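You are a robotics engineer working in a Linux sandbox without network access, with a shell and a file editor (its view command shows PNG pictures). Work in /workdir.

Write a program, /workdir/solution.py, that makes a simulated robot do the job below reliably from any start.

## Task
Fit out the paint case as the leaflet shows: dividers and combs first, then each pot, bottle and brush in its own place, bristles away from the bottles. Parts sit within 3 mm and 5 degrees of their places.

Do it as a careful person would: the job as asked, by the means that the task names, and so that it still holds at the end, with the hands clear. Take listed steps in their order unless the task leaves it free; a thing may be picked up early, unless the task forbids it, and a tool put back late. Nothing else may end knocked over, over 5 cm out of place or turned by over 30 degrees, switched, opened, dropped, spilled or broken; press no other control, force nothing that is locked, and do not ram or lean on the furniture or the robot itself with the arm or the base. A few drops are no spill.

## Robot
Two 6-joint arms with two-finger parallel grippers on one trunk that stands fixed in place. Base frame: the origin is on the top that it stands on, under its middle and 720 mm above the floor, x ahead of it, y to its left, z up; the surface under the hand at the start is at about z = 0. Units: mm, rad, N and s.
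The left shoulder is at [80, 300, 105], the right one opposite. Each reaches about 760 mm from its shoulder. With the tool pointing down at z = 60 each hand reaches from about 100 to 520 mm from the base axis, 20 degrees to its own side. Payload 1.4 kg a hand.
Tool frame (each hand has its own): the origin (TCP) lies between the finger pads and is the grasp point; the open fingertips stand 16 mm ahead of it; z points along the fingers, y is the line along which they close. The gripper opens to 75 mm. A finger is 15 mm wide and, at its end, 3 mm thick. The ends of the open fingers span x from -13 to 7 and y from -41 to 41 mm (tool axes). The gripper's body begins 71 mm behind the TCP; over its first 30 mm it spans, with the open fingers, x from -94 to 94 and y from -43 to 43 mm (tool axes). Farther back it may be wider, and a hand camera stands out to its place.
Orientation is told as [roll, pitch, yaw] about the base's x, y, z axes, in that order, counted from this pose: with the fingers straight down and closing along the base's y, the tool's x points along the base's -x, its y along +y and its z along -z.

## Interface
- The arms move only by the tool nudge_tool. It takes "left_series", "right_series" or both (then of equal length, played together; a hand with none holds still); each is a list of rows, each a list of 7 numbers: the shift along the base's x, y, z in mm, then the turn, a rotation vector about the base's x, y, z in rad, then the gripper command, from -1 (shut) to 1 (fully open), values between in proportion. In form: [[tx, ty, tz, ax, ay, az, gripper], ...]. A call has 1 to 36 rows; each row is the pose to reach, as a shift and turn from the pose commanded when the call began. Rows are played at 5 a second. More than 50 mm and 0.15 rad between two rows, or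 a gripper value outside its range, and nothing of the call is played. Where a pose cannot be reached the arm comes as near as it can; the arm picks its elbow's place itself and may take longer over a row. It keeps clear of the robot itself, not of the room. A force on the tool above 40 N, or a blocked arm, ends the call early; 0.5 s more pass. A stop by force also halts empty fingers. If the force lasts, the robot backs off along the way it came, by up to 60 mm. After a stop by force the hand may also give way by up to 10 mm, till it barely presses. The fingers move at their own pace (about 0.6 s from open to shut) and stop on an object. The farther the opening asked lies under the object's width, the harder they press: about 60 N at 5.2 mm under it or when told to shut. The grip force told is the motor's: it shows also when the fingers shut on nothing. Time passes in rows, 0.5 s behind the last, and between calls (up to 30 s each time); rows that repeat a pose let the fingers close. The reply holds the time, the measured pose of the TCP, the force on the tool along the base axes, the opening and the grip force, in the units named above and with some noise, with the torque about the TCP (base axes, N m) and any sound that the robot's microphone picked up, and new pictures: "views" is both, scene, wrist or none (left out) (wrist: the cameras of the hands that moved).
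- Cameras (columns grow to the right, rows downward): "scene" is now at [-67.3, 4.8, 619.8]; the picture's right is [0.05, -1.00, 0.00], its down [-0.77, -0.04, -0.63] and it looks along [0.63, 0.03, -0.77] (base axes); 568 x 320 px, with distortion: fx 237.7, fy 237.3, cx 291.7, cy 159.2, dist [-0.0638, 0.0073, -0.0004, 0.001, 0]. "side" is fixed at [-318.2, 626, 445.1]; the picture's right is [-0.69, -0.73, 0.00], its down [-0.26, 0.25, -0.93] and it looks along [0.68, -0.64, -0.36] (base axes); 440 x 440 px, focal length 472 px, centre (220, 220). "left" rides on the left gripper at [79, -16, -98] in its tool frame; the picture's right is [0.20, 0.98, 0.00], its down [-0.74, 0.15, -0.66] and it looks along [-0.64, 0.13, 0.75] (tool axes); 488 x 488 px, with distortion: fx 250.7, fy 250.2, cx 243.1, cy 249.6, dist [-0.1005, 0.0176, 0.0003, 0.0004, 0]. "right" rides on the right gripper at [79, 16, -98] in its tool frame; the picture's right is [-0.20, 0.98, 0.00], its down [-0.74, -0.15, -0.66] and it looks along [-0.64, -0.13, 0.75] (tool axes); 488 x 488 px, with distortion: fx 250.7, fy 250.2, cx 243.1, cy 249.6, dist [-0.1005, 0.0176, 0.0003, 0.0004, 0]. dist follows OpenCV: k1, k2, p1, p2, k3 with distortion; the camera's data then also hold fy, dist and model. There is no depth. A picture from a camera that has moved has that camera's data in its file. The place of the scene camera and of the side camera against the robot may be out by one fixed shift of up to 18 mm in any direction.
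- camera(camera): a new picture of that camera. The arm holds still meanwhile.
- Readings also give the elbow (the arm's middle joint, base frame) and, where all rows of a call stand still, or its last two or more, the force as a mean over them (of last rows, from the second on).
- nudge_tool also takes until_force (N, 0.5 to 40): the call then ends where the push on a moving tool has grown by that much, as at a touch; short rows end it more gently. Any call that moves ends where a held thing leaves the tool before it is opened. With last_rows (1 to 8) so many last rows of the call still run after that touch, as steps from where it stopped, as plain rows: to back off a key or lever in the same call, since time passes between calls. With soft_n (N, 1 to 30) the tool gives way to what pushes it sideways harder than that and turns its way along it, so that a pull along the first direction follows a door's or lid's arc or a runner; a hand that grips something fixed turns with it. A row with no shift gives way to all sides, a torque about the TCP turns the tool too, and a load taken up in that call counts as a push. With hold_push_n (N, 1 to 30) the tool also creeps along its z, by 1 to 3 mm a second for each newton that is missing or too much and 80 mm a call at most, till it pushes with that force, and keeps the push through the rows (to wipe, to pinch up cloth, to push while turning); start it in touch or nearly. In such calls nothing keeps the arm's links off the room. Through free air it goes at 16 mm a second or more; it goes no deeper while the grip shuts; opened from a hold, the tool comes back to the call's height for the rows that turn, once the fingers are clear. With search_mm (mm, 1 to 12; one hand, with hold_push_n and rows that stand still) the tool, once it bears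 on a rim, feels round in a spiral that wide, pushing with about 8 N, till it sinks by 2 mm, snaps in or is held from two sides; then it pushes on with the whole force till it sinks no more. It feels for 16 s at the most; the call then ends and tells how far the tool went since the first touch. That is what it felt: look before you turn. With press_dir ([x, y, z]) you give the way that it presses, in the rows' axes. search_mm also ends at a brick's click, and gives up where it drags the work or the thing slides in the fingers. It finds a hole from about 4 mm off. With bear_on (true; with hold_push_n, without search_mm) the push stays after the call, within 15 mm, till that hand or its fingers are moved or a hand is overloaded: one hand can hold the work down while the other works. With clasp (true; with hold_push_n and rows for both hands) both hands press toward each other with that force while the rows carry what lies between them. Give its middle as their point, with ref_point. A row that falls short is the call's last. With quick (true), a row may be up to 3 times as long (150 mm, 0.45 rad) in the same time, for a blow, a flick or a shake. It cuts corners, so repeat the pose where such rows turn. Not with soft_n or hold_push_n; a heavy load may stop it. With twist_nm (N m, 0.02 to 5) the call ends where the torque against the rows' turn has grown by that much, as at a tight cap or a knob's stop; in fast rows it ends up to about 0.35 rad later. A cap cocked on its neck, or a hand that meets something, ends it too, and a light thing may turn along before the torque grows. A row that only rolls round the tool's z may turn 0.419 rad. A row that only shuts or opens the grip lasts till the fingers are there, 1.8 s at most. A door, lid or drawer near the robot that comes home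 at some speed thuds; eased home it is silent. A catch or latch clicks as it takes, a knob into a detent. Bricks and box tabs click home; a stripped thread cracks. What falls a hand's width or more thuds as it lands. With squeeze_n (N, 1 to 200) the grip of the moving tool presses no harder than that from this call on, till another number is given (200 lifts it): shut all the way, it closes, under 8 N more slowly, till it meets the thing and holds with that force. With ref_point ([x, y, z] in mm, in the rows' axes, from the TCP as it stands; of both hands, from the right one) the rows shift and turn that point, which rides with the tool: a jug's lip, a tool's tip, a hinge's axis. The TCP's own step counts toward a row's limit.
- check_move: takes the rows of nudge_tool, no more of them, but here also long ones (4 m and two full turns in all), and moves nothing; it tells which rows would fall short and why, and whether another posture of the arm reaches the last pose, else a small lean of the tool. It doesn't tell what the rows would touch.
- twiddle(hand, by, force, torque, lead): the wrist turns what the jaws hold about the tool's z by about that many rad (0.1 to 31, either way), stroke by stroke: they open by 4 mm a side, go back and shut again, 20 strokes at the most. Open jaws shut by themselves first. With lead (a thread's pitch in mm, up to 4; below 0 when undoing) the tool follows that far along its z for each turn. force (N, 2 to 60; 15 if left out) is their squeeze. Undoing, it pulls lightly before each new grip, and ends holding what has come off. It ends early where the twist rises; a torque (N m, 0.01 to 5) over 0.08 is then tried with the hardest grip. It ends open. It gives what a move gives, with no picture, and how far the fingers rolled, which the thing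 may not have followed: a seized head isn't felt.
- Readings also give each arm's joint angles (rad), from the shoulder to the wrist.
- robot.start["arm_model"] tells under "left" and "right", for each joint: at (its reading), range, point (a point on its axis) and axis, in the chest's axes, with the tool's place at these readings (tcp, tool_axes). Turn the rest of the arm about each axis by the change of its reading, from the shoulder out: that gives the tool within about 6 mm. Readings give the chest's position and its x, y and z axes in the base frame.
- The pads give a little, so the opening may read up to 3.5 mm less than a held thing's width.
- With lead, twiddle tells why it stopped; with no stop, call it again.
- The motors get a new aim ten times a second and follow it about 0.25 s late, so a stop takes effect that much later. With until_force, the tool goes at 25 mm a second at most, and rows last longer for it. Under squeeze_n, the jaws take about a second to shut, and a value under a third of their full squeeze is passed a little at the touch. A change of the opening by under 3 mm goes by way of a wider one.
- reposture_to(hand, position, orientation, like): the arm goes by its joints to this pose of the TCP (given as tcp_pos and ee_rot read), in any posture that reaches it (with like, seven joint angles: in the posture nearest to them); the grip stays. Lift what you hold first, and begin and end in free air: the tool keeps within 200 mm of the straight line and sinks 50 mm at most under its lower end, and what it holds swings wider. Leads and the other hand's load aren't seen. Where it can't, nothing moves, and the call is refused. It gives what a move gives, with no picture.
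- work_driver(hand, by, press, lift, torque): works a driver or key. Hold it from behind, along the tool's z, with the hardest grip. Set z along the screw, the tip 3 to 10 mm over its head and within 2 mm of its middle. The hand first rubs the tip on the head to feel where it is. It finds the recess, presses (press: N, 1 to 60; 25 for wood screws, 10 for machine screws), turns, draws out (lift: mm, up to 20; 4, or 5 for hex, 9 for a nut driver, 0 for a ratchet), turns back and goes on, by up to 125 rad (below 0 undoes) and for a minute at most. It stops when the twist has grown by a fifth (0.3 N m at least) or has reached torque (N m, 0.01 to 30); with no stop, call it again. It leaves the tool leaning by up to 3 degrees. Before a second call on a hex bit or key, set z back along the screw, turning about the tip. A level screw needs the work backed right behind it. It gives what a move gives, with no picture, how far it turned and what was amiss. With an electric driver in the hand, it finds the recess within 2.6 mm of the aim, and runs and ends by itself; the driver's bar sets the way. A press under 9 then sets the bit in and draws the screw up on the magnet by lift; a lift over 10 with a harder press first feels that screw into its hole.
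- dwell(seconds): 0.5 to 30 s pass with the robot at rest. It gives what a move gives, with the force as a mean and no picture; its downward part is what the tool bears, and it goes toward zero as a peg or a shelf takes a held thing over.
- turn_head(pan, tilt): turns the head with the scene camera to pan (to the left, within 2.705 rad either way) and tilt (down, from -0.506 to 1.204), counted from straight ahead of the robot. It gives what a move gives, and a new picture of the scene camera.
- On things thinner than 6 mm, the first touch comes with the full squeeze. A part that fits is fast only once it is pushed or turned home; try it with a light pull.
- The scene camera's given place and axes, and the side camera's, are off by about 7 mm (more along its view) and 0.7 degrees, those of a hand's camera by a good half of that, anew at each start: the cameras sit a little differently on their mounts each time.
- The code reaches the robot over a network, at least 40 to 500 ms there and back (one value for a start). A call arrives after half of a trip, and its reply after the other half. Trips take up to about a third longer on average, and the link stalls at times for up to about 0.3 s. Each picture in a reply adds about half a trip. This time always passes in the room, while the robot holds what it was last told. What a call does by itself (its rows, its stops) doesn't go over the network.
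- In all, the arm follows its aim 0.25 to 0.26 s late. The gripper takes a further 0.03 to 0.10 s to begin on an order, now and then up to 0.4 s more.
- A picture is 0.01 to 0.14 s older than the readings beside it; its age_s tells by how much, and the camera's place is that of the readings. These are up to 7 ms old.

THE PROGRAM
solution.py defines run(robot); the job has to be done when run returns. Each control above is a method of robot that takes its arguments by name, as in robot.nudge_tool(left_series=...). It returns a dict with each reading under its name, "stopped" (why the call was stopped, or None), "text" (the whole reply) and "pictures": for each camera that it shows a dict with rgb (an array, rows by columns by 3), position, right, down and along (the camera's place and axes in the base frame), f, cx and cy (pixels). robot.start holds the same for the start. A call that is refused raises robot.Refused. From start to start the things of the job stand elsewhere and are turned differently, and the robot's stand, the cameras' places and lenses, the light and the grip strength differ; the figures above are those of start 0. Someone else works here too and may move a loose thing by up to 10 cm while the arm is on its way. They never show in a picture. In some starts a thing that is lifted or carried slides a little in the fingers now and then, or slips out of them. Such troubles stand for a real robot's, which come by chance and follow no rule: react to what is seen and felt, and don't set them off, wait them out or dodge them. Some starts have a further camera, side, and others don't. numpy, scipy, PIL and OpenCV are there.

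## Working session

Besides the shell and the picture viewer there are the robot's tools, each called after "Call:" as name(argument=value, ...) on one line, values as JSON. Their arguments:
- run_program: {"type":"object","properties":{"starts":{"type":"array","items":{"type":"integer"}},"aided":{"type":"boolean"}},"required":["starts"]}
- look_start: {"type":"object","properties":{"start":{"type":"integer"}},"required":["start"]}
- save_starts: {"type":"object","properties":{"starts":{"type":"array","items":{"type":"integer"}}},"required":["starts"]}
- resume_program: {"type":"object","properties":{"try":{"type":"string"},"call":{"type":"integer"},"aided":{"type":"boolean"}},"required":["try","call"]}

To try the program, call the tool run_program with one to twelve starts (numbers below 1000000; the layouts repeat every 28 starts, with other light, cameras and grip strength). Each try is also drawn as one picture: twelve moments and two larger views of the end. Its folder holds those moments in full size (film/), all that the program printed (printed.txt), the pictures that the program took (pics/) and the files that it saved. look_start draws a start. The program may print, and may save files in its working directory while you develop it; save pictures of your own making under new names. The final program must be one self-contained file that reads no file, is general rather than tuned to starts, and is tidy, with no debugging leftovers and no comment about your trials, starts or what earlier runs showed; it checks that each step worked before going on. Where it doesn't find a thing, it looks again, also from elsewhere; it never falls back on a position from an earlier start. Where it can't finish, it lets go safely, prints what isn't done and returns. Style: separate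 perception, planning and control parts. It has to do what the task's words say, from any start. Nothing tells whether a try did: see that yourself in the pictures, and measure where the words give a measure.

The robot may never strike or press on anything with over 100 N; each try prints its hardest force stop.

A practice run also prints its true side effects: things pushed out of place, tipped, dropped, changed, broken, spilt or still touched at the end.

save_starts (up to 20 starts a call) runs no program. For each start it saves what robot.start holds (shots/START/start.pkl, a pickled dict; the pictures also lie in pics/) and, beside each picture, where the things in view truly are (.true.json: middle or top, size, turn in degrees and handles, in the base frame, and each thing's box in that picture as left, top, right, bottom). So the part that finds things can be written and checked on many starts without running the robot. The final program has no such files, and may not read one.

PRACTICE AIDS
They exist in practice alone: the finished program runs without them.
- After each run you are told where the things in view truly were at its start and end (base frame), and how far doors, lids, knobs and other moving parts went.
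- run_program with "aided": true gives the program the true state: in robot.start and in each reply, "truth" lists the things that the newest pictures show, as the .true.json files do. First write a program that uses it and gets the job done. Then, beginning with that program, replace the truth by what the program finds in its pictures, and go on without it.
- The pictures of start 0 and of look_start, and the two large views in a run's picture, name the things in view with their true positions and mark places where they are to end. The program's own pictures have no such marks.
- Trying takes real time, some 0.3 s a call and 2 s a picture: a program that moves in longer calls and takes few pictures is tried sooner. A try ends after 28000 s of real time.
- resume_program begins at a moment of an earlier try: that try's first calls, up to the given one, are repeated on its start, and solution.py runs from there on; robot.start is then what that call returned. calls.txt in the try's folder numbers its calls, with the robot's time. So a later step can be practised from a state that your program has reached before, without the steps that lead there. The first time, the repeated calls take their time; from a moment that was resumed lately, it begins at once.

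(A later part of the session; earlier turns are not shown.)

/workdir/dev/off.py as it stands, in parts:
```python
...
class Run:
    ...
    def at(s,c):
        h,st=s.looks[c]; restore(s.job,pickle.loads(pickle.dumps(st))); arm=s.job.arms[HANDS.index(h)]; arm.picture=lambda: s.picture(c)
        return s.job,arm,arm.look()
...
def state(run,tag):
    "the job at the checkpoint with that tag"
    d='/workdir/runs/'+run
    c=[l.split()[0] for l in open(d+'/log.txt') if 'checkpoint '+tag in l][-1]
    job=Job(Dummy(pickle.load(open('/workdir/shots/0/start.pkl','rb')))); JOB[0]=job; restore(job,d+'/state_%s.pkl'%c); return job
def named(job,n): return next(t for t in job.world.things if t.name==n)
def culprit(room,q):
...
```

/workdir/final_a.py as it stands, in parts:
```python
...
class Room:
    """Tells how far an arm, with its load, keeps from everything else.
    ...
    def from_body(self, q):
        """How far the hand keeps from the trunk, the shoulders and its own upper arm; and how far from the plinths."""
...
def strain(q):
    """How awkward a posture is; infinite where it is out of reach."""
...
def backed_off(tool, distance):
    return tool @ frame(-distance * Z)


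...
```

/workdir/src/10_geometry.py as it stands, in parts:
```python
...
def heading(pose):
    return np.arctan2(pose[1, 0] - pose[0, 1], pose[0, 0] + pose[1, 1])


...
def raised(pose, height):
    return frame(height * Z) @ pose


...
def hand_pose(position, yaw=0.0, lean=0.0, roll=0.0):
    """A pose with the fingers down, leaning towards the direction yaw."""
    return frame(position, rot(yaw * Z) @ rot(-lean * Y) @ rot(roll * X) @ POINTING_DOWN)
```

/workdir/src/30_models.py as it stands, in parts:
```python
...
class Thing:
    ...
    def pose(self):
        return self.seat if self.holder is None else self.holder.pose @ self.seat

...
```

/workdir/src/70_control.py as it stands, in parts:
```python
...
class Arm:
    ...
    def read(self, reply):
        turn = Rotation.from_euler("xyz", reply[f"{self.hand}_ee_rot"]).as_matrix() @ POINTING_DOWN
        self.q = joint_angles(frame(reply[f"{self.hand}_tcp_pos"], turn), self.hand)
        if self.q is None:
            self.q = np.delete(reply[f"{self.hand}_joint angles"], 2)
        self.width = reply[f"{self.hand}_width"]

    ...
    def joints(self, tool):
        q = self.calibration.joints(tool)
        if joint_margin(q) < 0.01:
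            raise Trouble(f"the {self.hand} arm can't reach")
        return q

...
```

```bash
cd /workdir && cat dev/off.py; sed -n 1,40p src/55_world.py; grep -n "grips" src/30_models.py; ls runs* 2>/dev/null | tail -30; ls
```

```text
# offline replay helpers
exec(open('dev/lib.py').read())
OFFLINE=True; exec(open('dev/hooks.py').read()); locate=_locate; Arm.look=_look
def note(*a): pass
class Dummy:
    Refused=Exception
    def __init__(s,start): s.start=start
class Run:
    def __init__(s,name):
        s.dir=sorted(glob.glob('/workdir/runs/'+name+'*'),key=len)[0] if not os.path.isdir('/workdir/runs/'+name) else '/workdir/runs/'+name
        s.L=pickle.load(open(s.dir+'/log.pkl','rb')); s.R={c:r for c,n,k,r in s.L['replies']}; s.K={c:(n,k) for c,n,k,r in s.L['replies']}
        s.shots=[c for c,n,kw,r in s.L['replies'] if r['pictures'] and n!='start']
        s.files=sorted((f for f in glob.glob(s.dir+'/pics/*.png') if not f.split('/')[-1].startswith('000_')),key=lambda f:int(f.split('/')[-1].split('_')[0]))[-len(s.shots):]
        s.looks={c:(h,st) for c,h,st in s.L['looks']}
        s.job=Job(Dummy(pickle.load(open('/workdir/shots/0/start.pkl','rb')))); JOB[0]=s.job
    def picture(s,c):
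        p=dict(next(iter(s.R[c]['pictures'].values()))); p['rgb']=np.ascontiguousarray(cv2.imread(s.files[s.shots.index(c)])[...,::-1]); return p
    def at(s,c):
        h,st=s.looks[c]; restore(s.job,pickle.loads(pickle.dumps(st))); arm=s.job.arms[HANDS.index(h)]; arm.picture=lambda: s.picture(c)
        return s.job,arm,arm.look()
    def q(s,c,h):
        while h+'_tcp_pos' not in s.R[c]: c-=1
        return joint_angles(readpose(s.R[c],h),h)
def state(run,tag):
    "the job at the checkpoint with that tag"
    d='/workdir/runs/'+run
    c=[l.split()[0] for l in open(d+'/log.txt') if 'checkpoint '+tag in l][-1]
    job=Job(Dummy(pickle.load(open('/workdir/shots/0/start.pkl','rb')))); JOB[0]=job; restore(job,d+'/state_%s.pkl'%c); return job
def named(job,n): return next(t for t in job.world.things if t.name==n)
def culprit(room,q):
    joints = chain(q, room.arm.hand)[1]
    links = np.vstack([np.linspace(joints[2], joints[3], 5), joints[4]])
    points = np.vstack([apply(room.arm.calibration.tool(q), room.points), links]); radii = np.r_[room.radii, [42.0] * len(links)]
    out=[((points[:,2]-radii).min(),'table',int((points[:,2]-radii).argmin()))]
    names={id(t.shape):t.name for t in JOB[0].world.things}|{id(TRUNK):'trunk',id(WALL):'wall'}
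    for shape,back in room.solids:
        own=shape is SHOULDER[room.arm.hand]
        d=shape.distance(apply(back,points))-radii
        if own: d=d[:-len(links)]
        out.append((d.min(),names.get(id(shape),'own shoulder' if own else 'other arm'),int(d.argmin())))
    d,n,i=min(out); return '%.1f %s %s'%(d,n,'cam' if i<4 else 'link' if i>=len(room.points) else room.points[i].round())


# =============================================================================
# Perception: what stands where
# =============================================================================

AREA = ((-20, 620), (-650, 900))
WORKPLACE = 490  # how far it reaches to either side of the case
ANY_BRUSH = brush_shape()


def convincing(sighting):
    """Whether a sighting from a hand's camera can be acted on."""
    return sighting.edges > 0.55 and sighting.score > 1.1 or sighting.edges > 0.67 and sighting.score > 0.8


def striking(sighting):
    """Whether it is good enough for a thing that might be anywhere."""
    return sighting.edges > 0.7 and sighting.score > 1.45


def at_rest(thing, pose):
    """How a thing would rest near a pose, and the doubt about that. A part may be lodged any way up."""
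    if thing.round and pose[2, 2] < 0.95:
        pose = pose @ planar(0, 0, np.arctan2(-pose[2, 1], -pose[2, 0]))
    for attitude in thing.attitudes:
        resting = thing.resting(attitude, *apply(pose, thing.shape.middle)[:2], heading(pose @ inverse(attitude)))
        gaps = apply(pose, thing.shape.corners) - apply(resting, thing.shape.corners)
        if not thing.kind or gaps[:, 2].mean() < 9 and norm(gaps - gaps.mean(0)).max() < 6:
            return resting, resting_doubt(thing, attitude)
    return pose, fallen_doubt(thing)


class World:
    """All that is known of the things."""

    def __init__(self):
        self.case, self.leaflet = Thing("case", CASE), Thing("leaflet", LEAFLET_ROOM)
        self.stand, self.rack = Thing("stand", STAND, 2), Thing("divider rack", RACK, 2)
        self.brush_rack = Thing("brush rack", BRUSH_RACK)
157:    grips: the points at which it may be gripped, with their costs.
161:    def __init__(self, name, kind, shape, places, turns, width, grips, mouth):
163:        self.places, self.width, self.grips, self.mouth = places, width, grips, mouth
042_start14
042_start18
042_start20
042_start25
042_start3
042_start9
043_start64
043_start65
043_start66
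043_start67
043_start68
043_start69
043_start70
043_start71
043_start72
043_start73
043_start74
043_start75
044_start76
044_start77
044_start78
044_start79
044_start80
044_start81
044_start82
044_start83
044_start84
044_start85
044_start86
044_start87
dev
final_a.py
pics
runs
shots
solution.py
src
src_bak1
src_bak10
src_bak2
src_bak3
src_bak4
src_bak5
src_bak6
src_bak7
src_bak8
src_bak9
start0
v
```

```bash
cd /workdir && sed -n 150,199p src/30_models.py; sed -n 420,610p src/80_job.py; grep -n "plan \|admitted\|out of reach\|meet" runs/044_start76/log.txt | tail -50
```

```text
        self.holder, self.seat = holder, pose if holder is None else inverse(holder.pose) @ pose


class Part(Thing):
    """A thing to be fitted.

    places: its pose in the case, or several to choose from. width: between the fingers, as it goes in.
    grips: the points at which it may be gripped, with their costs.
    mouth: the height in the case of its origin as it begins to enter its place.
    """

    def __init__(self, name, kind, shape, places, turns, width, grips, mouth):
        super().__init__(name, shape, turns, kind)
        self.places, self.width, self.grips, self.mouth = places, width, grips, mouth
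        self.gap = 10 if kind == "brush" else 14  # how much wider the fingers are as they come for it
        self.loose = kind in ("pot", "brush")  # its place leaves it more room than the job does
        self.place, self.fitted = places[0], False
        self.grip = None  # the tool's pose in its frame, as planned
        self.origin = None, None  # the holder and the seat that it was taken from
        self.trim = np.zeros(2)  # how far beside its place to aim

    def by_edges(self, grip):
        """Whether a grip takes the part by its top and its bottom."""
        return bool(self.flat or self.round) and abs(grip[2, 1]) > 0.7

    def span(self, grip):
        """Its width between the fingers."""
        return self.shape.size[2] if self.by_edges(grip) else self.width


def leaflet_parts():
    """The parts in the order of the leaflet's steps."""
    across = np.pi / 2
    along_handle = {(x, 0, z): cost + 2.5 * (z > 8) for x, cost in ((-10, 0), (14, 0.2), (-32, 0.8)) for z in (8, 13)}
    parts = [Part("long divider", "long", LONG_DIVIDER, [planar(LONG_SLOT, 0, across, FLOOR)], 2, 5,
                  {(x, 0, 28): 0.6 * (abs(x) > 45) for x in (-22.5, 22.5, -67.5, 67.5)}, RIM)]
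    parts += [Part(f"short divider {k + 1}", "short", SHORT_DIVIDER,
                   [planar(LONG_SLOT + 18.5, y, 0, FLOOR) for y in CROSS_SLOTS], 1, 5, {(3, 0, 29): 0}, RIM)
              for k in range(5)]
    parts += [Part(f"comb {k + 1}", "comb", COMB, [planar(-33, y, 0, GROOVE_FLOOR) for y in GROOVES], 2, 12,
                   {(0, 0, 26): 0}, FLOOR) for k in range(2)]
    parts += [Part(f"{colour} pot", "pot", pot_shape(colour), [planar(62.1, y, 0, FLOOR)], 24, 36,
                   {(0, 0, 56): 0, (0, 0, 47): 0.8}, RIM)
              for colour, y in POT_CELLS.items()]
    parts += [Part(f"{colour} bottle", "bottle", bottle_shape(colour, cap), [planar(x, -111, 0, FLOOR)], 24, 32,
                   {(0, 0, 50): 0}, BLOCK_TOP) for (colour, x), cap in zip(BOTTLE_HOLES.items(), ("black", "white"))]
    parts += [Part(f"{colour} brush", "brush", brush_shape(colour), [planar(x, 23.5, across, 30.4)], 1, 8.8,
                   along_handle, 37.0) for colour, x in BRUSH_NOTCHES.items()]
    return parts

                if miss[2] < step.slack:
                    start, aside = goal, between(SAME, shift, 0.6) @ aside
                    break
            else:
                raise Trouble(f"the {part.name} doesn't go in")
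        self.bring_home(part, aside)

    def bring_home(self, part, aside):
        """Pushes a tight part down where it went in. A loose one is centred just clear of what it will rest on."""
        arm = part.holder
        home = self.holding(part, (planar(*part.trim) if part.loose else aside) @ part.place)
        if part.kind == "pot":
            arm.settle(raised(home, 1.2), within=(0.9, 1.1, 3), tries=7)
        elif part.kind == "brush":
            home[2, 3] = max(home[2, 3], arm.pose[2, 3])  # it has touched down already
            arm.settle(raised(home, 1.2), within=(4, 0.7, 3.5), tries=7)
        else:
            arm.lower(home)
        height = arm.pose[2, 3] - home[2, 3]
        note("  home", height, difference(self.world.case.pose @ part.place, part.pose) * DEG)
        if height > 6:
            raise Trouble(f"the {part.name} sticks")

    # ---- checking

    def measure(self, view, part):
        """The motion from a part's place to where a view of the case shows it, or None."""
        case = self.world.case
        if not self.sight_held_by(view, part):
            return None
        middle = frame(part.shape.middle)
        error = difference(part.place @ middle, part.seat @ middle)
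        if part.loose and abs(error[2]) < 4 and misfit(error) < 7:
            seated = self.locate_held(view, part, case.pose @ part.place, SEATED)
            if seated.edges > 0.5:
                error = difference(part.place @ middle, inverse(case.pose) @ seated.pose @ middle)
        note("  measured", part.name, error * DEG)
        return error

    def view_from_aside(self, arm):
        """A view from a hand that has just let go, from beside where it stands."""
        room, aside = Room(self.world, arm, arm.opening), np.sign(CAMERA_MOUNT[arm.hand][1, 3])
        for shift in (45 * aside, -75 * aside):
            q = arm.calibration.joints(arm.pose @ frame((0, shift, -10)))
            if strain(q) < np.inf and room.at(q) > 12:
                self.move(arm, q)
                break
        return arm.look()

    def inspect(self, part, views=()):
        """Sees whether a part sits in its place. While that is in doubt, more views are taken."""
        case, errors = self.world.case, []
        part.fitted = False
        for view in itertools.chain(views, self.views_of(apply(case.pose @ part.place, part.bulk), 3, 170)):
            error = self.measure(view, part) if self.sight(view, case) else None
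            if error is not None:
                errors.append(error)
                if misfit(np.median(errors, 0)) < GOOD or len(errors) == 3:
                    break
        if not errors:
            part.sure = False
            raise Trouble(f"the {part.name} doesn't show in its place")
        error = np.median(errors, 0)
        note("inspected", part.name, error * DEG)
        if misfit(error) > TOLERABLE:
            if part.loose and misfit(error) < 6:
                part.trim = np.clip(part.trim - 0.4 * error[:2] * (part.round, 1), -3, 3)
            raise Trouble(f"the {part.name} isn't in its place")
        part.seat, part.fitted = part.place, True

    def review(self):
        """Looks over the whole case. Gives the pots and brushes that may have been disturbed."""
        case = self.world.case
        errors = {part: [] for part in self.world.parts if part.fitted and part.loose}
        for view in self.views_of(apply(case.pose, CASE.edge_points[::20]), 2, 200):
            for part in errors if self.sight(view, case) else ():
                error, part.seat = self.measure(view, part), part.place
                errors[part] += [] if error is None else [error]
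        return [part for part, seen in errors.items() if not seen or misfit(np.mean(seen, 0)) > TOLERABLE]

    # ---- the order of work

    def reconsider(self, part):
        """Chooses anew how to stand at the place of a held part; where no stance will do, sets the part down."""
        arm = part.holder
        target = MovePlanner(self.world, [arm], part).fitting(arm, part.grip)[1]
        if target is None:
            self.set_down(part, plan_setting_down(self.world, part))
        else:
            part.place = inverse(self.world.case.pose) @ target

    def attempt(self, part):
        """One try at fitting a part, from wherever it is."""
        world = self.world
        if not world.case.sure:
            self.find(world.case)
        if part.holder is world.case and part.fitted:
            return self.inspect(part)
        if part.holder in self.arms:
            self.reconsider(part)
        for _ in range(5):
            if part.holder not in self.arms:
                places = world.free_places(part)
                part.place = nearest(places, part.place) if part.holder is world.case else places[0]
                plan = self.pick(part)
                if plan.onward is not None:
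                    self.hand_over(part, plan.target, plan.onward)
                elif plan.relay:
                    self.set_down(part, plan.target)
        arm = part.holder
        if arm not in self.arms:
            raise Trouble(f"the {part.name} can't be brought within reach of its place")
        self.line_up(part)
        checkpoint("lined up " + part.name)
        self.insert(part)
        self.let_go(part, world.case.pose @ part.place, world.case)
        self.inspect(part, [self.view_from_aside(arm)])

    def recover(self, regrip):
        """Clears up after a failed try: the hands come out of the work, and may set down what they hold."""
        for arm in self.arms:
            arm.relax()
            self.withdraw(arm)
        for part in self.world.parts:
            if part.holder in self.arms and regrip:
                self.set_down(part, plan_setting_down(self.world, part))
                if part.kind == "short":  # it may have been held the wrong way round
                    part.sure, part.tumbled = False, True

    def persist(self, step):
        """Carries out a step, and begins it anew once or twice if need be."""
        for _ in range(2):
            try:
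                return step()
            except Trouble as trouble:
                print(f"Once more, as {trouble}.")
                self.recover(regrip=False)
        return step()

    def fit(self, part):
        """Fits a part, in several tries if need be, and gives their troubles. Some tries begin with a new grip."""
        troubles = []
        while len(troubles) < ATTEMPTS and sum(isinstance(trouble, Impasse) for trouble in troubles) < 2:
            try:
                if troubles:
                    self.recover(regrip=len(troubles) in (2, 4, 6))
                    if isinstance(troubles[-1], Missing):
                        self.question_holder(part)
                self.attempt(part)
                break
            except (Trouble, self.robot.Refused) as trouble:
                troubles.append(trouble)
                print(f"Try {len(troubles)}: {trouble}.")
                note("TROUBLE", part.name, trouble)
                for arm in self.arms if part.holder is not self.world.case else ():
                    arm.snags.append(arm.q)
        else:
            part.fitted = False
            self.persist(lambda: self.recover(regrip=True))
            self.question_holder(part)
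        for arm in self.arms:
            arm.snags.clear()
        checkpoint("done " + part.name)
        return troubles

    def work(self):
        """Goes through the leaflet's steps. A step is only begun when the one before is complete."""
        for kinds in (["long"], ["short", "comb"], ["pot", "bottle", "brush"]):
            parts = [part for part in self.world.parts if part.kind in kinds]
            for part in parts * 3:
                if not part.fitted:
                    self.fit(part)
            if not all(part.fitted for part in parts):
                return
        for _ in range(3):
            troubles = [trouble for part in self.persist(self.review) for trouble in self.fit(part)]
            if not troubles:
                return

    def finish(self):
        """Sets down what is still held, takes the hands clear, and tells how things stand."""
        for regrip in (True, True, False):
            try:
                self.recover(regrip)
                for arm in self.arms:
                    self.park(arm)
                break
            except (Trouble, self.robot.Refused) as trouble:
                print(f"At the end, {trouble}.")
        undone = [part.name for part in self.world.parts if not part.fitted]
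        print(f"Not done: {', '.join(undone)}." if undone else "The paint case is fitted out.")
104:98 plan long divider left 0.85 False 19 [-67.5    0.    28.     0.47  -0.     3.11]
128:130 plan short divider 1 left 1.24 False 19 [ 3.    0.   29.    0.   -0.15  0.  ]
145:151 plan short divider 2 left 0.91 False 19 [ 3.    0.   29.    0.   -0.15  0.  ]
162:172 plan short divider 3 left 0.74 False 19 [ 3.    0.   29.    0.   -0.15  0.  ]
180:194 plan short divider 4 left 0.95 False 19 [ 3.   0.  29.   0.  -0.3  0. ]
197:215 plan short divider 5 left 1.21 False 19 [ 3.   0.  29.   0.  -0.3  0. ]
217:237 plan comb 1 left 1.00 False 26 [ 0.  0. 26.  0.  0.  0.]
233:258 plan comb 2 left 1.26 False 26 [ 0.    0.   26.    0.   -0.15  0.  ]
249:279 plan red pot left 0.83 False 50 [ 0.   0.  56.   0.  -0.3  0. ]
266:301 plan orange pot left 0.76 False 50 [ 0.   0.  56.   0.  -0.6  0. ]
286:322 plan yellow pot left 0.35 False 50 [ 0.    0.   56.    0.   -0.45  0.  ]
306:344 plan green pot left 1.28 False 50 [ 0.    0.   56.    0.   -0.75  0.  ]
323:371 plan blue pot right 0.92 False 50 [ 0.   0.  56.   0.  -0.6  0. ]
349:414 plan blue pot left 0.74 False 50 [ 0.   0.  56.   0.  -0.3  0. ]
366:433 plan purple pot right 0.80 False 50 [ 0.   0.  56.   0.  -0.6  0. ]
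391:469 plan purple pot right 0.77 False 50 [ 0.   0.  56.   0.  -0.6  0. ]
408:490 plan brown bottle right 0.35 False 46 [ 0.   0.  50.   0.  -0.3  0. ]
423:511 plan oil bottle right 3.48 True 46 [ 0.  0. 50.  0.  0.  0.]
425:516 not admitted [-0.02 -0.52  2.26  1.44  1.54  0.52]
426:526 plan oil bottle None inf False None None
427:526 TROUBLE oil bottle the oil bottle is out of reach
433:542 plan oil bottle None inf False None None
434:542 TROUBLE oil bottle the oil bottle is out of reach
436:546 plan black brush left 0.51 False 18.80 [-10.     0.     8.     0.     0.     3.14]
464:573 plan blue brush left 0.40 False 18.80 [-10.     0.     8.     0.     0.     3.14]
481:592 plan green brush left 1.05 False 18.80 [-10.     0.     8.     0.     0.     3.14]
501:611 plan red brush left 1.66 False 18.80 [-10.     0.     8.     0.24  -0.     3.13]
529:641 plan red brush left 3.85 False 18.80 [-10.     0.     8.     0.24  -0.     3.13]
551:666 plan oil bottle right 3.83 True 46 [ 0.  0. 50.  0.  0.  0.]
552:667 !! nudge_tool None ["right hand out of reach, approached as far as the arm can: row 7 (row 7: the arm would meet the robot's body; short by 6.0 mm and 0.035 rad)"]
553:667 TROUBLE oil bottle the right arm was stopped: out of reach
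554:681 plan oil bottle None inf False None None
555:681 TROUBLE oil bottle the oil bottle is out of reach
561:697 plan oil bottle None inf False None None
562:697 TROUBLE oil bottle the oil bottle is out of reach
569:704 plan oil bottle right 4.35 True 46 [ 0.  0. 50.  0.  0.  0.]
571:709 not admitted [-0.02 -0.51  2.27  1.44  1.54  0.55]
572:719 plan oil bottle None inf False None None
573:719 TROUBLE oil bottle the oil bottle is out of reach
579:737 plan oil bottle None inf False None None
580:737 TROUBLE oil bottle the oil bottle is out of reach
```

```bash
cd /workdir && sed -n 40,75p src/55_world.py; sed -n 55,192p src/70_control.py; cat runs/044_start76/printed.txt | tail -20
```

```text
        self.brush_rack = Thing("brush rack", BRUSH_RACK)
        self.parts, self.decoys = leaflet_parts(), []
        self.area, self.bounds = AREA, [(TRUNK, SAME), (WALL, SAME)]
        self.things = [self.case, self.leaflet, self.rack, self.stand, self.brush_rack, *self.parts]
        for kind, holder, seats in (("long", self.stand, [planar(0, 0, 0, 5)]), ("brush", self.brush_rack, BRUSH_SEATS),
                                    ("short", self.rack, [planar(0, y, 0, 5) for y in RACK_SLOTS])):
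            for part, seat in zip(self.of_kind(kind), seats):
                part.holder, part.seat, part.sure = holder, seat, True

    def of_kind(self, kind):
        return [part for part in self.parts if part.kind == kind]

    def contents(self, holder):
        return [part for part in self.parts if part.holder is holder]

    def assembly(self, thing, without=None):
        """The shape of a thing with all that it holds. The order of the brushes on their rack is left open."""
        members = [(ANY_BRUSH if thing is self.brush_rack else part.shape, part.seat)
                   for part in self.contents(thing) if part is not without]
        return Group([(thing.shape, SAME), *members]) if members else thing.shape

    def solids(self, without=()):
        without = list(without)
        return [(thing.shape, thing.pose) for thing in self.things if thing.known and thing not in without]

    def standing(self):
        return [thing for thing in self.things if thing.holder is None]

    def settled(self, thing):
        """The things that are sure, apart from one and what it holds."""
        return [other for other in self.things
                if other.known and thing not in (other, other.holder) and (other.holder or other).sure]

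    def touched_by(self, fallen):
        """The other loose parts that a fallen one may have struck."""
        bulk = apply(fallen.pose, fallen.bulk)
    def solids(self, q, opening):
        return arm_solids(self.hand, q, self.calibration.tool(q), opening)

    def reaches(self, tool, margin):
        return joint_margin(self.calibration.joints(tool)) > margin

    def joints(self, tool):
        q = self.calibration.joints(tool)
        if joint_margin(q) < 0.01:
            raise Trouble(f"the {self.hand} arm can't reach")
        return q

    def series(self, aims):
        """The rows that lead through aims, as an argument of the robot's calls."""
        here, grip = forward(self.aim, self.hand), 2 * self.opening / FULL_OPENING - 1
        rows = np.array([[*difference(here, forward(q, self.hand)), grip] for q in aims])
        for before, turn in zip(rows[:, 3:6], rows[1:, 3:6]):
            if norm(turn - before) > np.pi:  # past half a turn, it counts on
                turn -= 2 * np.pi * unit(turn)
        return {f"{self.hand}_series": rows.tolist()}

    def play(self, aims):
        while len(aims):
            here = forward(self.aim, self.hand)
            turns = [norm(difference(here, forward(q, self.hand))[3:]) for q in aims[:36]]
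            count = min(len(turns), 1 + np.argmax(np.r_[turns, np.inf] > 1.2))
            try:
                reply = self.robot.nudge_tool(**self.series(aims[:count]))
            except self.robot.Refused as refusal:
                raise Trouble(f"a move of the {self.hand} arm was refused: {refusal}") from refusal
            self.read(reply)
            self.aim, aims = aims[count - 1], aims[count:]
            if reply["stopped"] or "out of reach" in reply["text"]:
                self.aim = self.q + self.sag
                raise Trouble(f"the {self.hand} arm was stopped: {reply['stopped'] or 'out of reach'}")

    def relax(self):
        """Makes the arm aim at where it is, so that it presses on nothing."""
        reply = self.robot.dwell(seconds=0.5)
        position, orientation, like = (reply[f"{self.hand}_{name}"] for name in ("tcp_pos", "ee_rot", "joint angles"))
        self.read(reply)
        with contextlib.suppress(self.robot.Refused):
            self.robot.reposture_to(hand=self.hand, position=position, orientation=orientation, like=like)
            self.aim, self.sag = self.q, np.zeros(6)

    def admits(self, start, end):
        """Asks the robot whether the arm could go from one posture to another and shake there, clear of the body."""
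        lead_in = np.linspace(self.q, start, 10)
        aims = np.vstack([lead_in, np.linspace(start, end, 6), end + np.outer((1.5, -1.5), self.swing(end))]) + self.sag
        short = re.search(r"fall short: row ([\d, ]+)", self.robot.check_move(**self.series(aims))["text"])
        return not short or int(short[1].split(",")[-1]) <= len(lead_in)

    def swing(self, aim):
        """A shake of all the joints that moves the fingertips as little as can be."""
        swings = grid(*[(-1, 1)] * 6) * SHAKE
        return swings[np.argmin(norm(swings @ jacobian(aim, self.hand, 25 * Z)[:3].T))]

    def travel(self, route):
        """Goes through postures in free air."""
        corners = [self.aim, *(q + self.sag for q in route)]
        aims = [q for a, b in zip(corners, corners[1:]) for q in steps_between(a, b, self.hand, 44, 0.135)]
        aims = np.array([self.aim, *aims, aims[-1], aims[-1]])
        self.play([*(aims[:-2] + 2 * aims[1:-1] + aims[2:]) / 4])
        for _ in range(3):
            if np.abs(route[-1] - self.q).max() < 0.06:
                return
            self.play([self.aim] * 2)
        raise Trouble(f"the {self.hand} arm fell short")

    def line(self, tools, pace):
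        """Aims that lead straight through poses, by pace mm a row."""
        corners = [forward(q, self.hand) for q in (self.aim, *(self.joints(tool) + self.sag for tool in tools))]
        aims = []
        for start, end in zip(corners, corners[1:]):
            motion = difference(start, end)
            count = int(max(norm(motion[:3]), 80 * norm(motion[3:])) / pace) + 1
            aims += [joint_angles(between(start, end, (k + 1) / count), self.hand) for k in range(count)]
        if any(q is None for q in aims):
            raise Trouble(f"the {self.hand} arm can't reach")
        return np.array(aims)

    def glide(self, *tools, pace=10.0, shake=False):
        """Goes straight through poses, with each aim ahead of its joint by the friction."""
        aims = self.line(tools, pace)
        leads = JOINT_PLAY * np.clip(np.diff(aims, axis=0, prepend=[self.aim]) / 0.003, -1, 1)
        ending = aims[-1] + np.outer(FADING, self.swing(aims[-1])) if shake else aims[-1:] + leads[-1]
        self.play([*(aims + leads), *ending])

    def settle(self, *tools, within=(2, 2, 4), tries=3):
        """Brings the tool to a pose in free air, by way of others, and shakes it till it is within (x, y, z) of it."""
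        for count in range(tries):
            self.glide(*tools, shake=True)
            tools, miss = tools[-1:], difference(tools[-1], self.pose)
            if norm(miss * (1, 1, 0.5, 50, 50, 50)) > 10:
                raise Trouble(f"something is in the {self.hand} hand's way")
            self.sag = self.sag + (self.aim - self.q - self.sag) / (count + 1.5)
            if norm(miss[:3] / within) < 1:
                break

    def work(self, *tools, pace=4.0, strength=0.7):
        """Goes straight through poses while shaking gently, so that a part in touch slides and doesn't jam."""
        aims = self.line(tools, pace)
        aims = np.vstack([aims, np.tile(aims[-1], (len(FADING) - 1, 1))])
        shares = np.r_[(-1.0) ** np.arange(len(aims) - len(FADING), 0, -1), FADING]
        self.play(aims + strength * np.outer(shares, self.swing(aims[-1])))

    def lower(self, tool, most=8):
        """Goes down to a pose, and beyond it till something bears the load."""
        for depth in range(2, most + 1, 3):
            self.work(raised(tool, -depth))
            if self.pose[2, 3] - tool[2, 3] > 1.3 - depth:
                break

    def above(self, height):
        """The tool's pose if raised, and shifted to or from the arm's base by as much as keeps it within reach."""
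        inward = unit((self.base - self.pose[:3, 3]) * (1, 1, 0))
        goals = [frame(way * inward) @ raised(self.pose, height) for way in (0, 4, -4, 8, -8, 16, -16, 32, -32)]
        return next((goal for goal in goals if self.reaches(goal, 0.05)), goals[0])

    def back_off(self, distance):
        """Draws the hand back along its fingers, or else up, as far as the arm can."""
        for goal in (backed_off(self.pose, distance), self.above(distance), self.above(distance / 2)):
            if self.reaches(goal, 0.02):
                self.glide(goal, pace=12)
                return

    def open_to(self, opening):
        self.opening = opening
        self.play([self.aim] * 2)

    def picture(self):
        """A picture from the hand, once the links have stopped swaying."""
        self.read(self.robot.dwell(seconds=0.5))
        return self.robot.camera(camera=self.hand)["pictures"][self.hand]

    def look(self):
        picture = self.picture()
        return View(picture, self.pose @ self.calibration.mount, [(gripper_shape(self.width), self.pose)])
Try 1: the blue pot isn't in its place.
Try 1: the purple pot isn't in its place.
Try 1: the oil bottle is out of reach.
Try 2: the oil bottle is out of reach.
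Try 1: the red brush isn't in its place.
Try 1: the right arm was stopped: out of reach.
Try 2: the oil bottle is out of reach.
Try 3: the oil bottle is out of reach.
Try 1: the oil bottle is out of reach.
Try 2: the oil bottle is out of reach.
Not done: oil bottle.
calls 745 wall 1253
```

```bash
cd /workdir && export OMP_NUM_THREADS=1 && cat dev/lib.py && grep -n "def hand_pose" -A8 src/10_geometry.py && grep -n "TRUNK\|SHOULDER\|PLINTHS\|WALL" src/30_models.py && grep -n "def joint_margin" -B3 -A6 src/10_geometry.py && grep -n "LIMITS" src/10_geometry.py | head -3; cat > dev/t9.py <<'EOF'
exec(open('dev/off.py').read())
job=state('044_start76','done brown bottle')
w=job.world; p=named(job,'oil bottle'); print(p.pose[:3,3])
for t in w.things:
    if t.known and t.holder is None: print(t.name, t.pose[:3,3].round(), round(heading(t.pose),2))
for arm in job.arms:
    room=Room(w,arm,46,without=[p])
    rows=[]
    for z in (50,58,66):
      for lean in np.arange(-0.6,1.3,0.1):
        for roll in (0,):
          for k,sym in enumerate(p.symmetries):
            tool=p.pose@sym@hand_pose((0,0,z),0,lean,roll)
            qs=[arm.calibration.joints(t) for t in (tool,backed_off(tool,60),raised(tool,25))]
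            st=[strain(q) for q in qs]
            if st[0]<np.inf:
                cl=[room.at(q) if s<np.inf else -99 for q,s in zip(qs,st)]
                if cl[0]>-3:
                    rows.append((z,round(lean,2),k,np.round(st,2),np.round(cl),np.round(room.from_body(qs[0])),np.round(room.from_body(qs[1])) if st[1]<np.inf else None,qs[0].round(2),culprit(room,qs[0])))
    print(arm.hand,len(rows))
    for r in rows:
        if r[0]==50: print(*r)
EOF
python dev/t9.py 2>&1 | head -90
```

```text
import glob,pickle,sys,json,os,time
for _f in sorted(glob.glob('/workdir/src/*.py')): exec(compile(open(_f).read(),_f,'exec'))
np.set_printoptions(precision=2,suppress=True,linewidth=200)
def readpose(r,h): return frame(r[h+'_tcp_pos'],Rotation.from_euler('xyz',r[h+'_ee_rot']).as_matrix()@POINTING_DOWN)
def campose(p):
    u,_,v=np.linalg.svd(np.array([p['right'],p['down'],p['along']]).T); return frame(p['position'],u@v)
def draw(view,P,im=None,col=(0,255,0),sc=2):
    if im is None: im=cv2.resize(view.rgb[...,::-1],None,fx=sc,fy=sc,interpolation=cv2.INTER_CUBIC)
    for u in view.project(P):
        if view.contains(u,0): cv2.circle(im,tuple(int(round(v)) for v in ((u+.5)*sc-.5)*16),14,col,-1,cv2.LINE_AA,4)
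    return im
def mont(ims,cols,out='v/a.png'):
    H=max(i.shape[0] for i in ims);W=max(i.shape[1] for i in ims)
    ims=[cv2.copyMakeBorder(np.ascontiguousarray(i),0,H-i.shape[0],0,W-i.shape[1],0) for i in ims]
    while len(ims)%cols: ims.append(ims[0]*0)
    cv2.imwrite(out,np.vstack([np.hstack(ims[i:i+cols]) for i in range(0,len(ims),cols)]))
187:def hand_pose(position, yaw=0.0, lean=0.0, roll=0.0):
188-    """A pose with the fingers down, leaning towards the direction yaw."""
189-    return frame(position, rot(yaw * Z) @ rot(-lean * Y) @ rot(roll * X) @ POINTING_DOWN)
190-
86:TRUNK = Solid([post((0, 0, 0, 52), (0, 0, 50, 52), (0, 0, 105, 36)), post((0, 0, 100, 24), (-130, 0, 560, 24)),
89:PLINTHS = Solid([grid((24, 96), about(y, 202), (0, 45)) for y in (-300, 300)])  # the robot keeps its hands out
90:WALL = Solid([grid((660, 900), (-900, 900), (0, 900))])
92:SHOULDER, SHOULDER_ROOM = ({hand: Solid([post((60, y, 45, 55 + gap), (60, y, 165 + gap, 60 + gap))])
180-                     np.arctan2(-pose[:3, 1] @ front, -across @ front)])
181-
182-
183:def joint_margin(q):
184-    return -1.0 if q is None else min((q - JOINT_RANGE[:, 0]).min(), (JOINT_RANGE[:, 1] - q).min())
185-
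186-
187-def hand_pose(position, yaw=0.0, lean=0.0, roll=0.0):
188-    """A pose with the fingers down, leaning towards the direction yaw."""
189-    return frame(position, rot(yaw * Z) @ rot(-lean * Y) @ rot(roll * X) @ POINTING_DOWN)
[ 147.26 -276.1    -1.19]
case [387. 121.  -1.] -0.01
leaflet [518. 106.   0.] -0.03
divider rack [408. 403.   2.] 0.19
stand [183. 116.   1.] 1.59
brush rack [247. 373.  -1.] 1.62
oil bottle [ 147. -276.   -1.] 0.0
left 0
right 103
50 -0.6 0 [0.24  inf  inf] [  2. -99. -99.] [11. 41.] None [0.08 0.19 2.23 1.38 1.49 0.09] 12.5 own shoulder cam
50 -0.6 5 [0.15  inf 0.47] [ -2. -99.   2.] [ 7. 26.] None [ 0.81  0.05  2.38  1.32  1.81 -0.41] -1.0 own shoulder cam
50 -0.6 6 [0.14  inf 0.42] [ -0. -99.   7.] [ 8. 17.] None [ 0.96 -0.03  2.45  1.29  1.86 -0.51] -0.0 own shoulder cam
50 -0.6 7 [0.14  inf 0.4 ] [ -3. -99.  -1.] [-0.  6.] None [ 1.12 -0.12  2.53  1.27  1.91 -0.61] 0.2 own shoulder [  7.  47. -50.]
50 -0.6 19 [0.16  inf 0.42] [ -2. -99.  -1.] [10. 32.] None [-0.66 -0.07  2.49  1.28  1.19  0.58] -0.4 own shoulder [  7. -47. -50.]
50 -0.6 20 [0.16  inf 0.46] [  8. -99.   7.] [17. 33.] None [-0.51  0.01  2.41  1.3   1.24  0.48] 10.3 own shoulder [  7. -35. -23.]
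50 -0.6 21 [0.18  inf 0.52] [ 14. -99.  13.] [24. 32.] None [-0.36  0.08  2.35  1.33  1.3   0.38] 14.1 own shoulder [  7. -26.  16.]
50 -0.6 22 [0.21  inf 0.59] [ 15. -99.  14.] [23. 33.] None [-0.21  0.13  2.29  1.35  1.36  0.28] 15.2 own shoulder [  7. -26.  16.]
50 -0.6 23 [0.23  inf  inf] [ 12. -99. -99.] [21. 36.] None [-0.07  0.17  2.25  1.37  1.42  0.18] 17.5 own shoulder cam
50 -0.5 0 [0.14  inf 0.49] [ -1. -99.   2.] [ 8. 41.] None [0.08 0.09 2.27 1.34 1.49 0.09] 1.6 own shoulder cam
50 -0.5 5 [0.12  inf 0.39] [ -3. -99.   4.] [ 3. 25.] None [ 0.78 -0.06  2.41  1.29  1.78 -0.46] -2.6 own shoulder cam
50 -0.5 6 [0.12  inf 0.37] [ -3. -99.   5.] [ 5. 19.] None [ 0.92 -0.13  2.47  1.28  1.83 -0.57] -2.6 own shoulder cam
50 -0.5 20 [0.14  inf 0.39] [  5. -99.   5.] [13. 32.] None [-0.47 -0.09  2.44  1.28  1.27  0.54] 8.4 own shoulder [  7. -47. -50.]
50 -0.5 21 [0.14  inf 0.42] [ 15. -99.  13.] [22. 31.] None [-0.33 -0.02  2.38  1.3   1.32  0.42] 14.7 own shoulder [  7. -26.  16.]
50 -0.5 22 [0.14  inf 0.46] [ 16. -99.  15.] [22. 33.] None [-0.19  0.03  2.33  1.32  1.38  0.31] 15.9 own shoulder [  7. -26.  16.]
50 -0.5 23 [0.14  inf 0.48] [  9. -99.  13.] [19. 36.] None [-0.05  0.07  2.29  1.33  1.44  0.2 ] 9.1 own shoulder cam
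50 -0.4 6 [0.11  inf 0.32] [ -0. -99.   3.] [ 1. 20.] None [ 0.87 -0.24  2.49  1.26  1.79 -0.64] -0.4 own shoulder cam
50 -0.4 20 [0.12  inf 0.34] [  1. -99.   3.] [ 9. 31.] None [-0.43 -0.2   2.46  1.27  1.31  0.6 ] 4.9 own shoulder [  7. -47. -50.]
50 -0.4 21 [0.11  inf 0.34] [ 12. -99.  11.] [18. 30.] None [-0.3  -0.13  2.41  1.28  1.35  0.47] 14.4 own shoulder [  7. -35. -23.]
50 -0.4 22 [0.1   inf 0.35] [ 13. -99.  16.] [22. 32.] None [-0.17 -0.07  2.37  1.29  1.4   0.35] 13.2 own shoulder cam
50 -0.4 23 [0.09  inf 0.35] [  3. -99.  12.] [11. 36.] None [-0.04 -0.04  2.33  1.3   1.45  0.22] 2.9 own shoulder cam
50 -0.3 6 [0.11  inf 0.29] [ -3. -99.   1.] [-1. 21.] None [ 0.81 -0.34  2.51  1.25  1.74 -0.72] 1.7 own shoulder [  9.  48. -60.]
50 -0.3 20 [0.11  inf 0.29] [ -3. -99.  -0.] [ 6. 30.] None [-0.38 -0.3   2.49  1.25  1.35  0.66] 1.0 own shoulder [  9. -48. -60.]
50 -0.3 21 [0.09  inf 0.27] [  7. -99.   8.] [13. 30.] None [-0.26 -0.23  2.44  1.25  1.39  0.52] 12.4 own shoulder [  7. -35. -23.]
50 -0.3 22 [0.07  inf 0.26] [ 10. -99.  11.] [18. 32.] None [-0.14 -0.18  2.4   1.26  1.43  0.38] 10.2 own shoulder cam
50 -0.2 21 [0.09  inf 0.22] [  3. -99.   5.] [ 8. 30.] None [-0.22 -0.33  2.47  1.24  1.43  0.58] 7.2 own shoulder [  9. -48. -60.]
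50 -0.2 22 [0.07  inf 0.19] [  7. -99.   8.] [14. 32.] None [-0.11 -0.29  2.44  1.23  1.46  0.43] 7.3 own shoulder cam
50 -0.1 21 [0.08 0.61 0.18] [-2.  7.  1.] [ 3. 29.] [10. 51.] [-0.16 -0.43  2.5   1.22  1.48  0.64] 1.9 own shoulder [  9. -48. -60.]
50 -0.1 22 [0.06 0.55 0.14] [ 7. 17.  5.] [11. 32.] [20. 51.] [-0.07 -0.39  2.47  1.21  1.49  0.47] 6.5 own shoulder cam
50 -0.0 22 [0.06 0.49 0.1 ] [3. 8. 3.] [ 7. 30.] [10. 50.] [-0.02 -0.5   2.51  1.19  1.54  0.52] 3.9 own shoulder cam
50 0.1 22 [0.06 0.46 0.09] [-2. -2. -1.] [ 1. 28.] [-0. 48.] [ 0.05 -0.6   2.54  1.18  1.59  0.59] -1.7 own shoulder [  9. -48. -85.]
```

```bash
cd /workdir && export OMP_NUM_THREADS=1 && sed -n 80,112p src/30_models.py; grep -n "JOINT_RANGE =" -A2 src/10_geometry.py; grep -n "def bottle_shape" -A6 src/30_models.py; cat > dev/t9.py <<'EOF'
exec(open('dev/off.py').read())
job=state('044_start76','done brown bottle')
w=job.world; p=named(job,'oil bottle'); print(p.pose[:3,3])
arm=job.arms[0]; print(arm.hand)
room=Room(w,arm,46,without=[p])
for z in (50,):
  for lean in np.arange(0.3,1.3,0.15):
      for k,sym in enumerate(p.symmetries):
        tool=p.pose@sym@hand_pose((0,0,z),0,lean,0)
        qs=[arm.calibration.joints(t) for t in (tool,backed_off(tool,60),raised(tool,25))]
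        st=[strain(q) for q in qs]
        if max(st)<np.inf:
            print(z,round(lean,2),k,np.round(st,2),[round(room.at(q)) for q in qs],np.round(room.from_body(qs[0])),qs[0].round(2),culprit(room,qs[0]))
EOF
python dev/t9.py 2>&1 | head -60
```

```text
LEAFLET_ROOM = Solid([[(x, y, z) for y in (-210, 210) for x, z in ((0, 0), (126, 270), (200, 0), (200, 270))]])

FINGER_LEVELS = ((15.5, -4, 2.6), (-12, -26, 7.4), (-50, -48, 24), (-62, -52, 26))  # z, far x, thickness
FINGERS = {side: Solid([[(x, side * y, z) for z, far, thick in levels for x in (far, 7) for y in (0, thick)]
                        for levels in (FINGER_LEVELS[:2], FINGER_LEVELS[1:])]) for side in (-1, 1)}
PALM = Solid([grid((-90, 9), (-48, 48), (-60, -85)), post((-44, 0, -85, 34), (-44, 0, -195, 34))])
TRUNK = Solid([post((0, 0, 0, 52), (0, 0, 50, 52), (0, 0, 105, 36)), post((0, 0, 100, 24), (-130, 0, 560, 24)),
               *[post((60, y, 0, 38), (60, y, 60, 38)) for y in (-300, 300)],
               *[grid((24, 96), about(y, 202), (0, 3)) for y in (-300, 300)]])
PLINTHS = Solid([grid((24, 96), about(y, 202), (0, 45)) for y in (-300, 300)])  # the robot keeps its hands out
WALL = Solid([grid((660, 900), (-900, 900), (0, 900))])
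NEXT_DOOR = Solid([grid((80, 400), (-1200, -610), (0, 280))])  # the next workplace's leaflet, from the case
SHOULDER, SHOULDER_ROOM = ({hand: Solid([post((60, y, 45, 55 + gap), (60, y, 165 + gap, 60 + gap))])
                            for hand, y in zip(HANDS, (300, -300))} for gap in (-6, 22))


def gripper_shape(opening):
    fingers = [(shape, frame(side * opening / 2 * Y)) for side, shape in FINGERS.items()]
    return Group([*fingers, (PALM, SAME)])


def arm_solids(hand, q, tool, opening):
    """The links, the camera and the gripper of an arm, each with its pose."""
    joints = chain(q, hand)[1]
    ball = np.vstack([np.eye(3), -np.eye(3), unit(grid(*[(-1, 1)] * 3))])
    links = Solid([np.vstack([a + 48 * ball, b + 48 * ball]) for a, b in zip(joints[:4], joints[1:])])
    camera = Solid([np.vstack([end + 22 * ball for end in (CAMERA_MOUNT[hand][:3, 3], -110 * Z)])])
    return [(links, SAME), (camera, tool), *((shape, tool @ pose) for shape, pose in gripper_shape(opening).members)]


LYING = frame(rotation=rot(np.pi / 2 * Y))
ROLLED = [frame(rotation=rot(quarters * np.pi / 2 * X)) for quarters in (0, 1, -1, 2)]

129:JOINT_RANGE = np.array([[-2.583, 3.019], [-1.536, 2.059], [0.3, 3.054],
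130-                        [-1.536, 1.536], [0.035, 3.107], [-2.059, 2.059]])
131-JOINT_PLAY = np.array([4, 9, 5, 4.5, 5.5, 5.5]) / 1000  # how far friction lets a joint trail its aim
59:def bottle_shape(colour, cap):
60-    shape = Turned([[(15.2, 0), (16.1, 2.5), (16.1, 50), (7.6, 60)], [(10.4, 60), (10.4, 74)]],
61-                   [(15.4, 0.4), (10.45, 60.2), (10.5, 73.8)])
62-    return shape.painted(lambda x, y, z: cap if z > 61 else colour if z < 52 else "")
63-
64-
65-def brush_shape(colour=""):
[ 147.26 -276.1    -1.19]
left
50 0.6 17 [1.2  0.7  1.94] [-39, -5, -32] [-20.  11.] [ 1.4   0.96  0.78  0.8   1.34 -0.3 ] -39.0 other arm [-68. -48. -60.]
50 0.6 18 [0.8  0.47 1.35] [-38, -16, -36] [-22.  11.] [ 1.43  0.91  0.87  0.72  1.5  -0.05] -38.4 other arm [-68. -48. -60.]
50 0.6 19 [0.87 0.59 1.42] [-35, -25, -36] [-21.  11.] [1.46 0.91 0.87 0.72 1.66 0.19] -35.1 other arm [-52. -49. -62.]
50 0.6 20 [1.38 1.   2.12] [-38, -33, -39] [-26.  12.] [1.48 0.96 0.78 0.8  1.82 0.43] -38.4 other arm [-15. -49. -61.]
50 0.75 16 [0.5  0.33 0.79] [-33, 11, -20] [-6. 11.] [ 1.34  0.88  0.97  0.65  1.09 -0.53] -32.7 other arm [-90. -48. -60.]
50 0.75 17 [0.44 0.37 0.44] [-33, 4, -24] [-13.  11.] [ 1.38  0.79  1.15  0.46  1.27 -0.28] -32.7 other arm [-90. -48. -60.]
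50 0.75 18 [0.46 0.44 0.46] [-35, -5, -32] [-18.  11.] [ 1.42  0.75  1.23  0.37  1.47 -0.04] -35.0 other arm [-68. -48. -60.]
50 0.75 19 [0.56 0.59 0.56] [-35, -20, -36] [-21.  11.] [1.46 0.75 1.23 0.37 1.68 0.18] -35.1 other arm [-52. -49. -62.]
50 0.75 20 [0.71 0.79 0.71] [-38, -31, -39] [-25.   4.] [1.5  0.79 1.15 0.46 1.88 0.41] -38.3 other arm [-26. -49. -60.]
50 0.75 21 [0.9  0.96 1.19] [-46, -42, -47] [-35.   4.] [1.54 0.88 0.97 0.65 2.06 0.67] -45.6 other arm [ -0. -49. -60.]
50 0.9 15 [0.61 0.41 1.01] [-8, 36, -10] [ 5. 12.] [ 1.28  0.94  0.91  0.7   0.82 -0.78] -7.7 other arm [-90. -48. -60.]
50 0.9 16 [0.39 0.27 0.39] [-20, 25, -13] [ 1. 10.] [ 1.32  0.78  1.23  0.35  0.99 -0.48] -19.8 other arm [-90. -48. -60.]
50 0.9 17 [0.41 0.33 0.41] [-30, 9, -19] [-4. 11.] [ 1.36  0.7   1.4   0.16  1.21 -0.24] -30.2 other arm [-90. -48. -60.]
50 0.9 18 [0.45 0.42 0.45] [-30, 5, -25] [-10.  11.] [ 1.41  0.66  1.48  0.07  1.45 -0.03] -30.1 other arm [-90. -48. -60.]
50 0.9 19 [0.58 0.62 0.58] [-34, -10, -34] [-19.   9.] [1.47 0.66 1.48 0.07 1.7  0.17] -34.3 other arm [-68. -48. -60.]
50 0.9 20 [0.76 0.86 0.76] [-38, -25, -39] [-24.  -5.] [1.52 0.7  1.4  0.16 1.95 0.38] -38.4 other arm [-37. -48. -59.]
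50 0.9 21 [0.91 1.07 0.91] [-46, -41, -47] [-34. -14.] [1.57 0.78 1.23 0.36 2.16 0.62] -45.9 other arm [-15. -49. -61.]
50 0.9 22 [1.25 1.38 1.65] [-51, -56, -59] [-44.  -8.] [1.6  0.94 0.91 0.71 2.34 0.92] -50.8 other arm [-16. -40. -85.]
50 1.05 15 [0.35 0.27 0.35] [-7, 37, -11] [ 4. 11.] [ 1.25  0.87  1.13  0.43  0.69 -0.71] -6.5 other arm [ -9. -24.   9.]
50 1.05 16 [0.35 0.2  0.35] [-9, 32, -14] [ 1. 10.] [ 1.29  0.72  1.43  0.06  0.9  -0.41] -8.8 other arm [-19. -29.  -4.]
50 1.05 17 [0.38 0.28 0.38] [-16, 23, -14] [-0. 11.] [ 1.34  0.65  1.6  -0.14  1.16 -0.19] -16.4 other arm [-90. -48. -60.]
50 1.05 18 [0.44 0.4  0.44] [-28, 11, -20] [-5. 11.] [ 1.41  0.61  1.68 -0.23  1.44 -0.01] -27.5 other arm [-90. -48. -60.]
50 1.05 19 [0.6  0.64 0.6 ] [-31, 0, -29] [-13.   5.] [ 1.48  0.61  1.68 -0.23  1.72  0.15] -30.6 other arm [-68. -48. -60.]
50 1.05 20 [0.8  0.93 0.8 ] [-38, -16, -39] [-22.  -7.] [ 1.54  0.64  1.6  -0.14  2.    0.33] -38.1 other arm [-57. -48. -60.]
50 1.05 21 [0.98 1.17 0.98] [-46, -36, -47] [-33. -24.] [1.59 0.72 1.43 0.07 2.26 0.55] -46.2 other arm [-35. -49. -62.]
50 1.05 22 [1.13 1.34 1.13] [-53, -55, -57] [-43.  -9.] [1.63 0.87 1.13 0.44 2.47 0.85] -52.6 other arm [-35. -48. -74.]
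50 1.2 15 [0.3  0.29 0.3 ] [-11, 10, -11] [ 4. 11.] [ 1.22  0.83  1.31  0.12  0.57 -0.59] -11.4 table cam
50 1.2 16 [0.31 0.2  0.31] [-11, 10, -14] [ 1. 10.] [ 1.26  0.71  1.6  -0.26  0.82 -0.31] -11.4 table cam
50 1.2 17 [0.35 0.23 0.35] [-11, 10, -15] [-1. 11.] [ 1.32  0.63  1.75 -0.44  1.11 -0.13] -11.2 table cam
50 1.2 18 [0.43 0.38 0.43] [-16, 11, -16] [-0. 10.] [ 1.4   0.6   1.83 -0.53  1.42  0.01] -16.1 other arm [-90. -48. -60.]
50 1.2 19 [0.61 0.66 0.61] [-29, 2, -25] [-7.  2.] [ 1.48  0.6   1.83 -0.52  1.74  0.13] -28.6 other arm [-90. -48. -60.]
50 1.2 20 [0.84 0.99 0.84] [-36, -11, -36] [-19. -11.] [ 1.56  0.63  1.76 -0.44  2.05  0.27] -36.3 other arm [-68. -48. -60.]
50 1.2 21 [1.04 1.25 1.04] [-47, -29, -47] [-31. -27.] [ 1.62  0.7   1.6  -0.25  2.34  0.45] -46.7 other arm [-52. -49. -62.]
50 1.2 22 [1.2  1.44 1.2 ] [-58, -51, -58] [-44. -22.] [1.66 0.83 1.31 0.13 2.59 0.73] -58.2 other arm [-35. -48. -74.]
```

Call:
look_start(start=76)

```text
time: 0.0
left_tcp_pos: [398.3, 295.5, 122.0]
left_ee_rot: [-0.005, 0.012, 0.002]
left_contact_force: [-0.1, -0.1, 0.4]
left_ft_torque: [-0.02, 0.01, -0.03]
left_width: 75.2
left_grasp_force: 0.1
left_joint angles: [0.009, 0.443, 0.0, 1.295, 1.414, 1.566, 0.01]
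left_elbow: [193.9, 298.9, 343.8]
right_tcp_pos: [398.3, -295.9, 126.8]
right_ee_rot: [0.005, 0.019, -0.002]
right_contact_force: [-0.2, 0.7, -0.4]
right_ft_torque: [0.0, 0.02, 0.02]
right_width: 75.0
right_grasp_force: 0.1
right_joint angles: [0.009, 0.454, 0.0, 1.26, 1.445, 1.566, 0.01]
right_elbow: [195.1, -297.7, 338.2]
chest position: [-0.2, -0.1, 105.1]
chest axes: [[1.0, 0.0, 0.0], [0.0, 1.0, 0.0], [0.0, 0.0, 1.0]]
head pan, tilt: [0.258, 0.932]
pictures: runs/045_start76/pics/000_scene.png, runs/045_start76/pics/000_right.png, runs/045_start76/pics/000_left.png, runs/045_start76/pics/000_side.png
```

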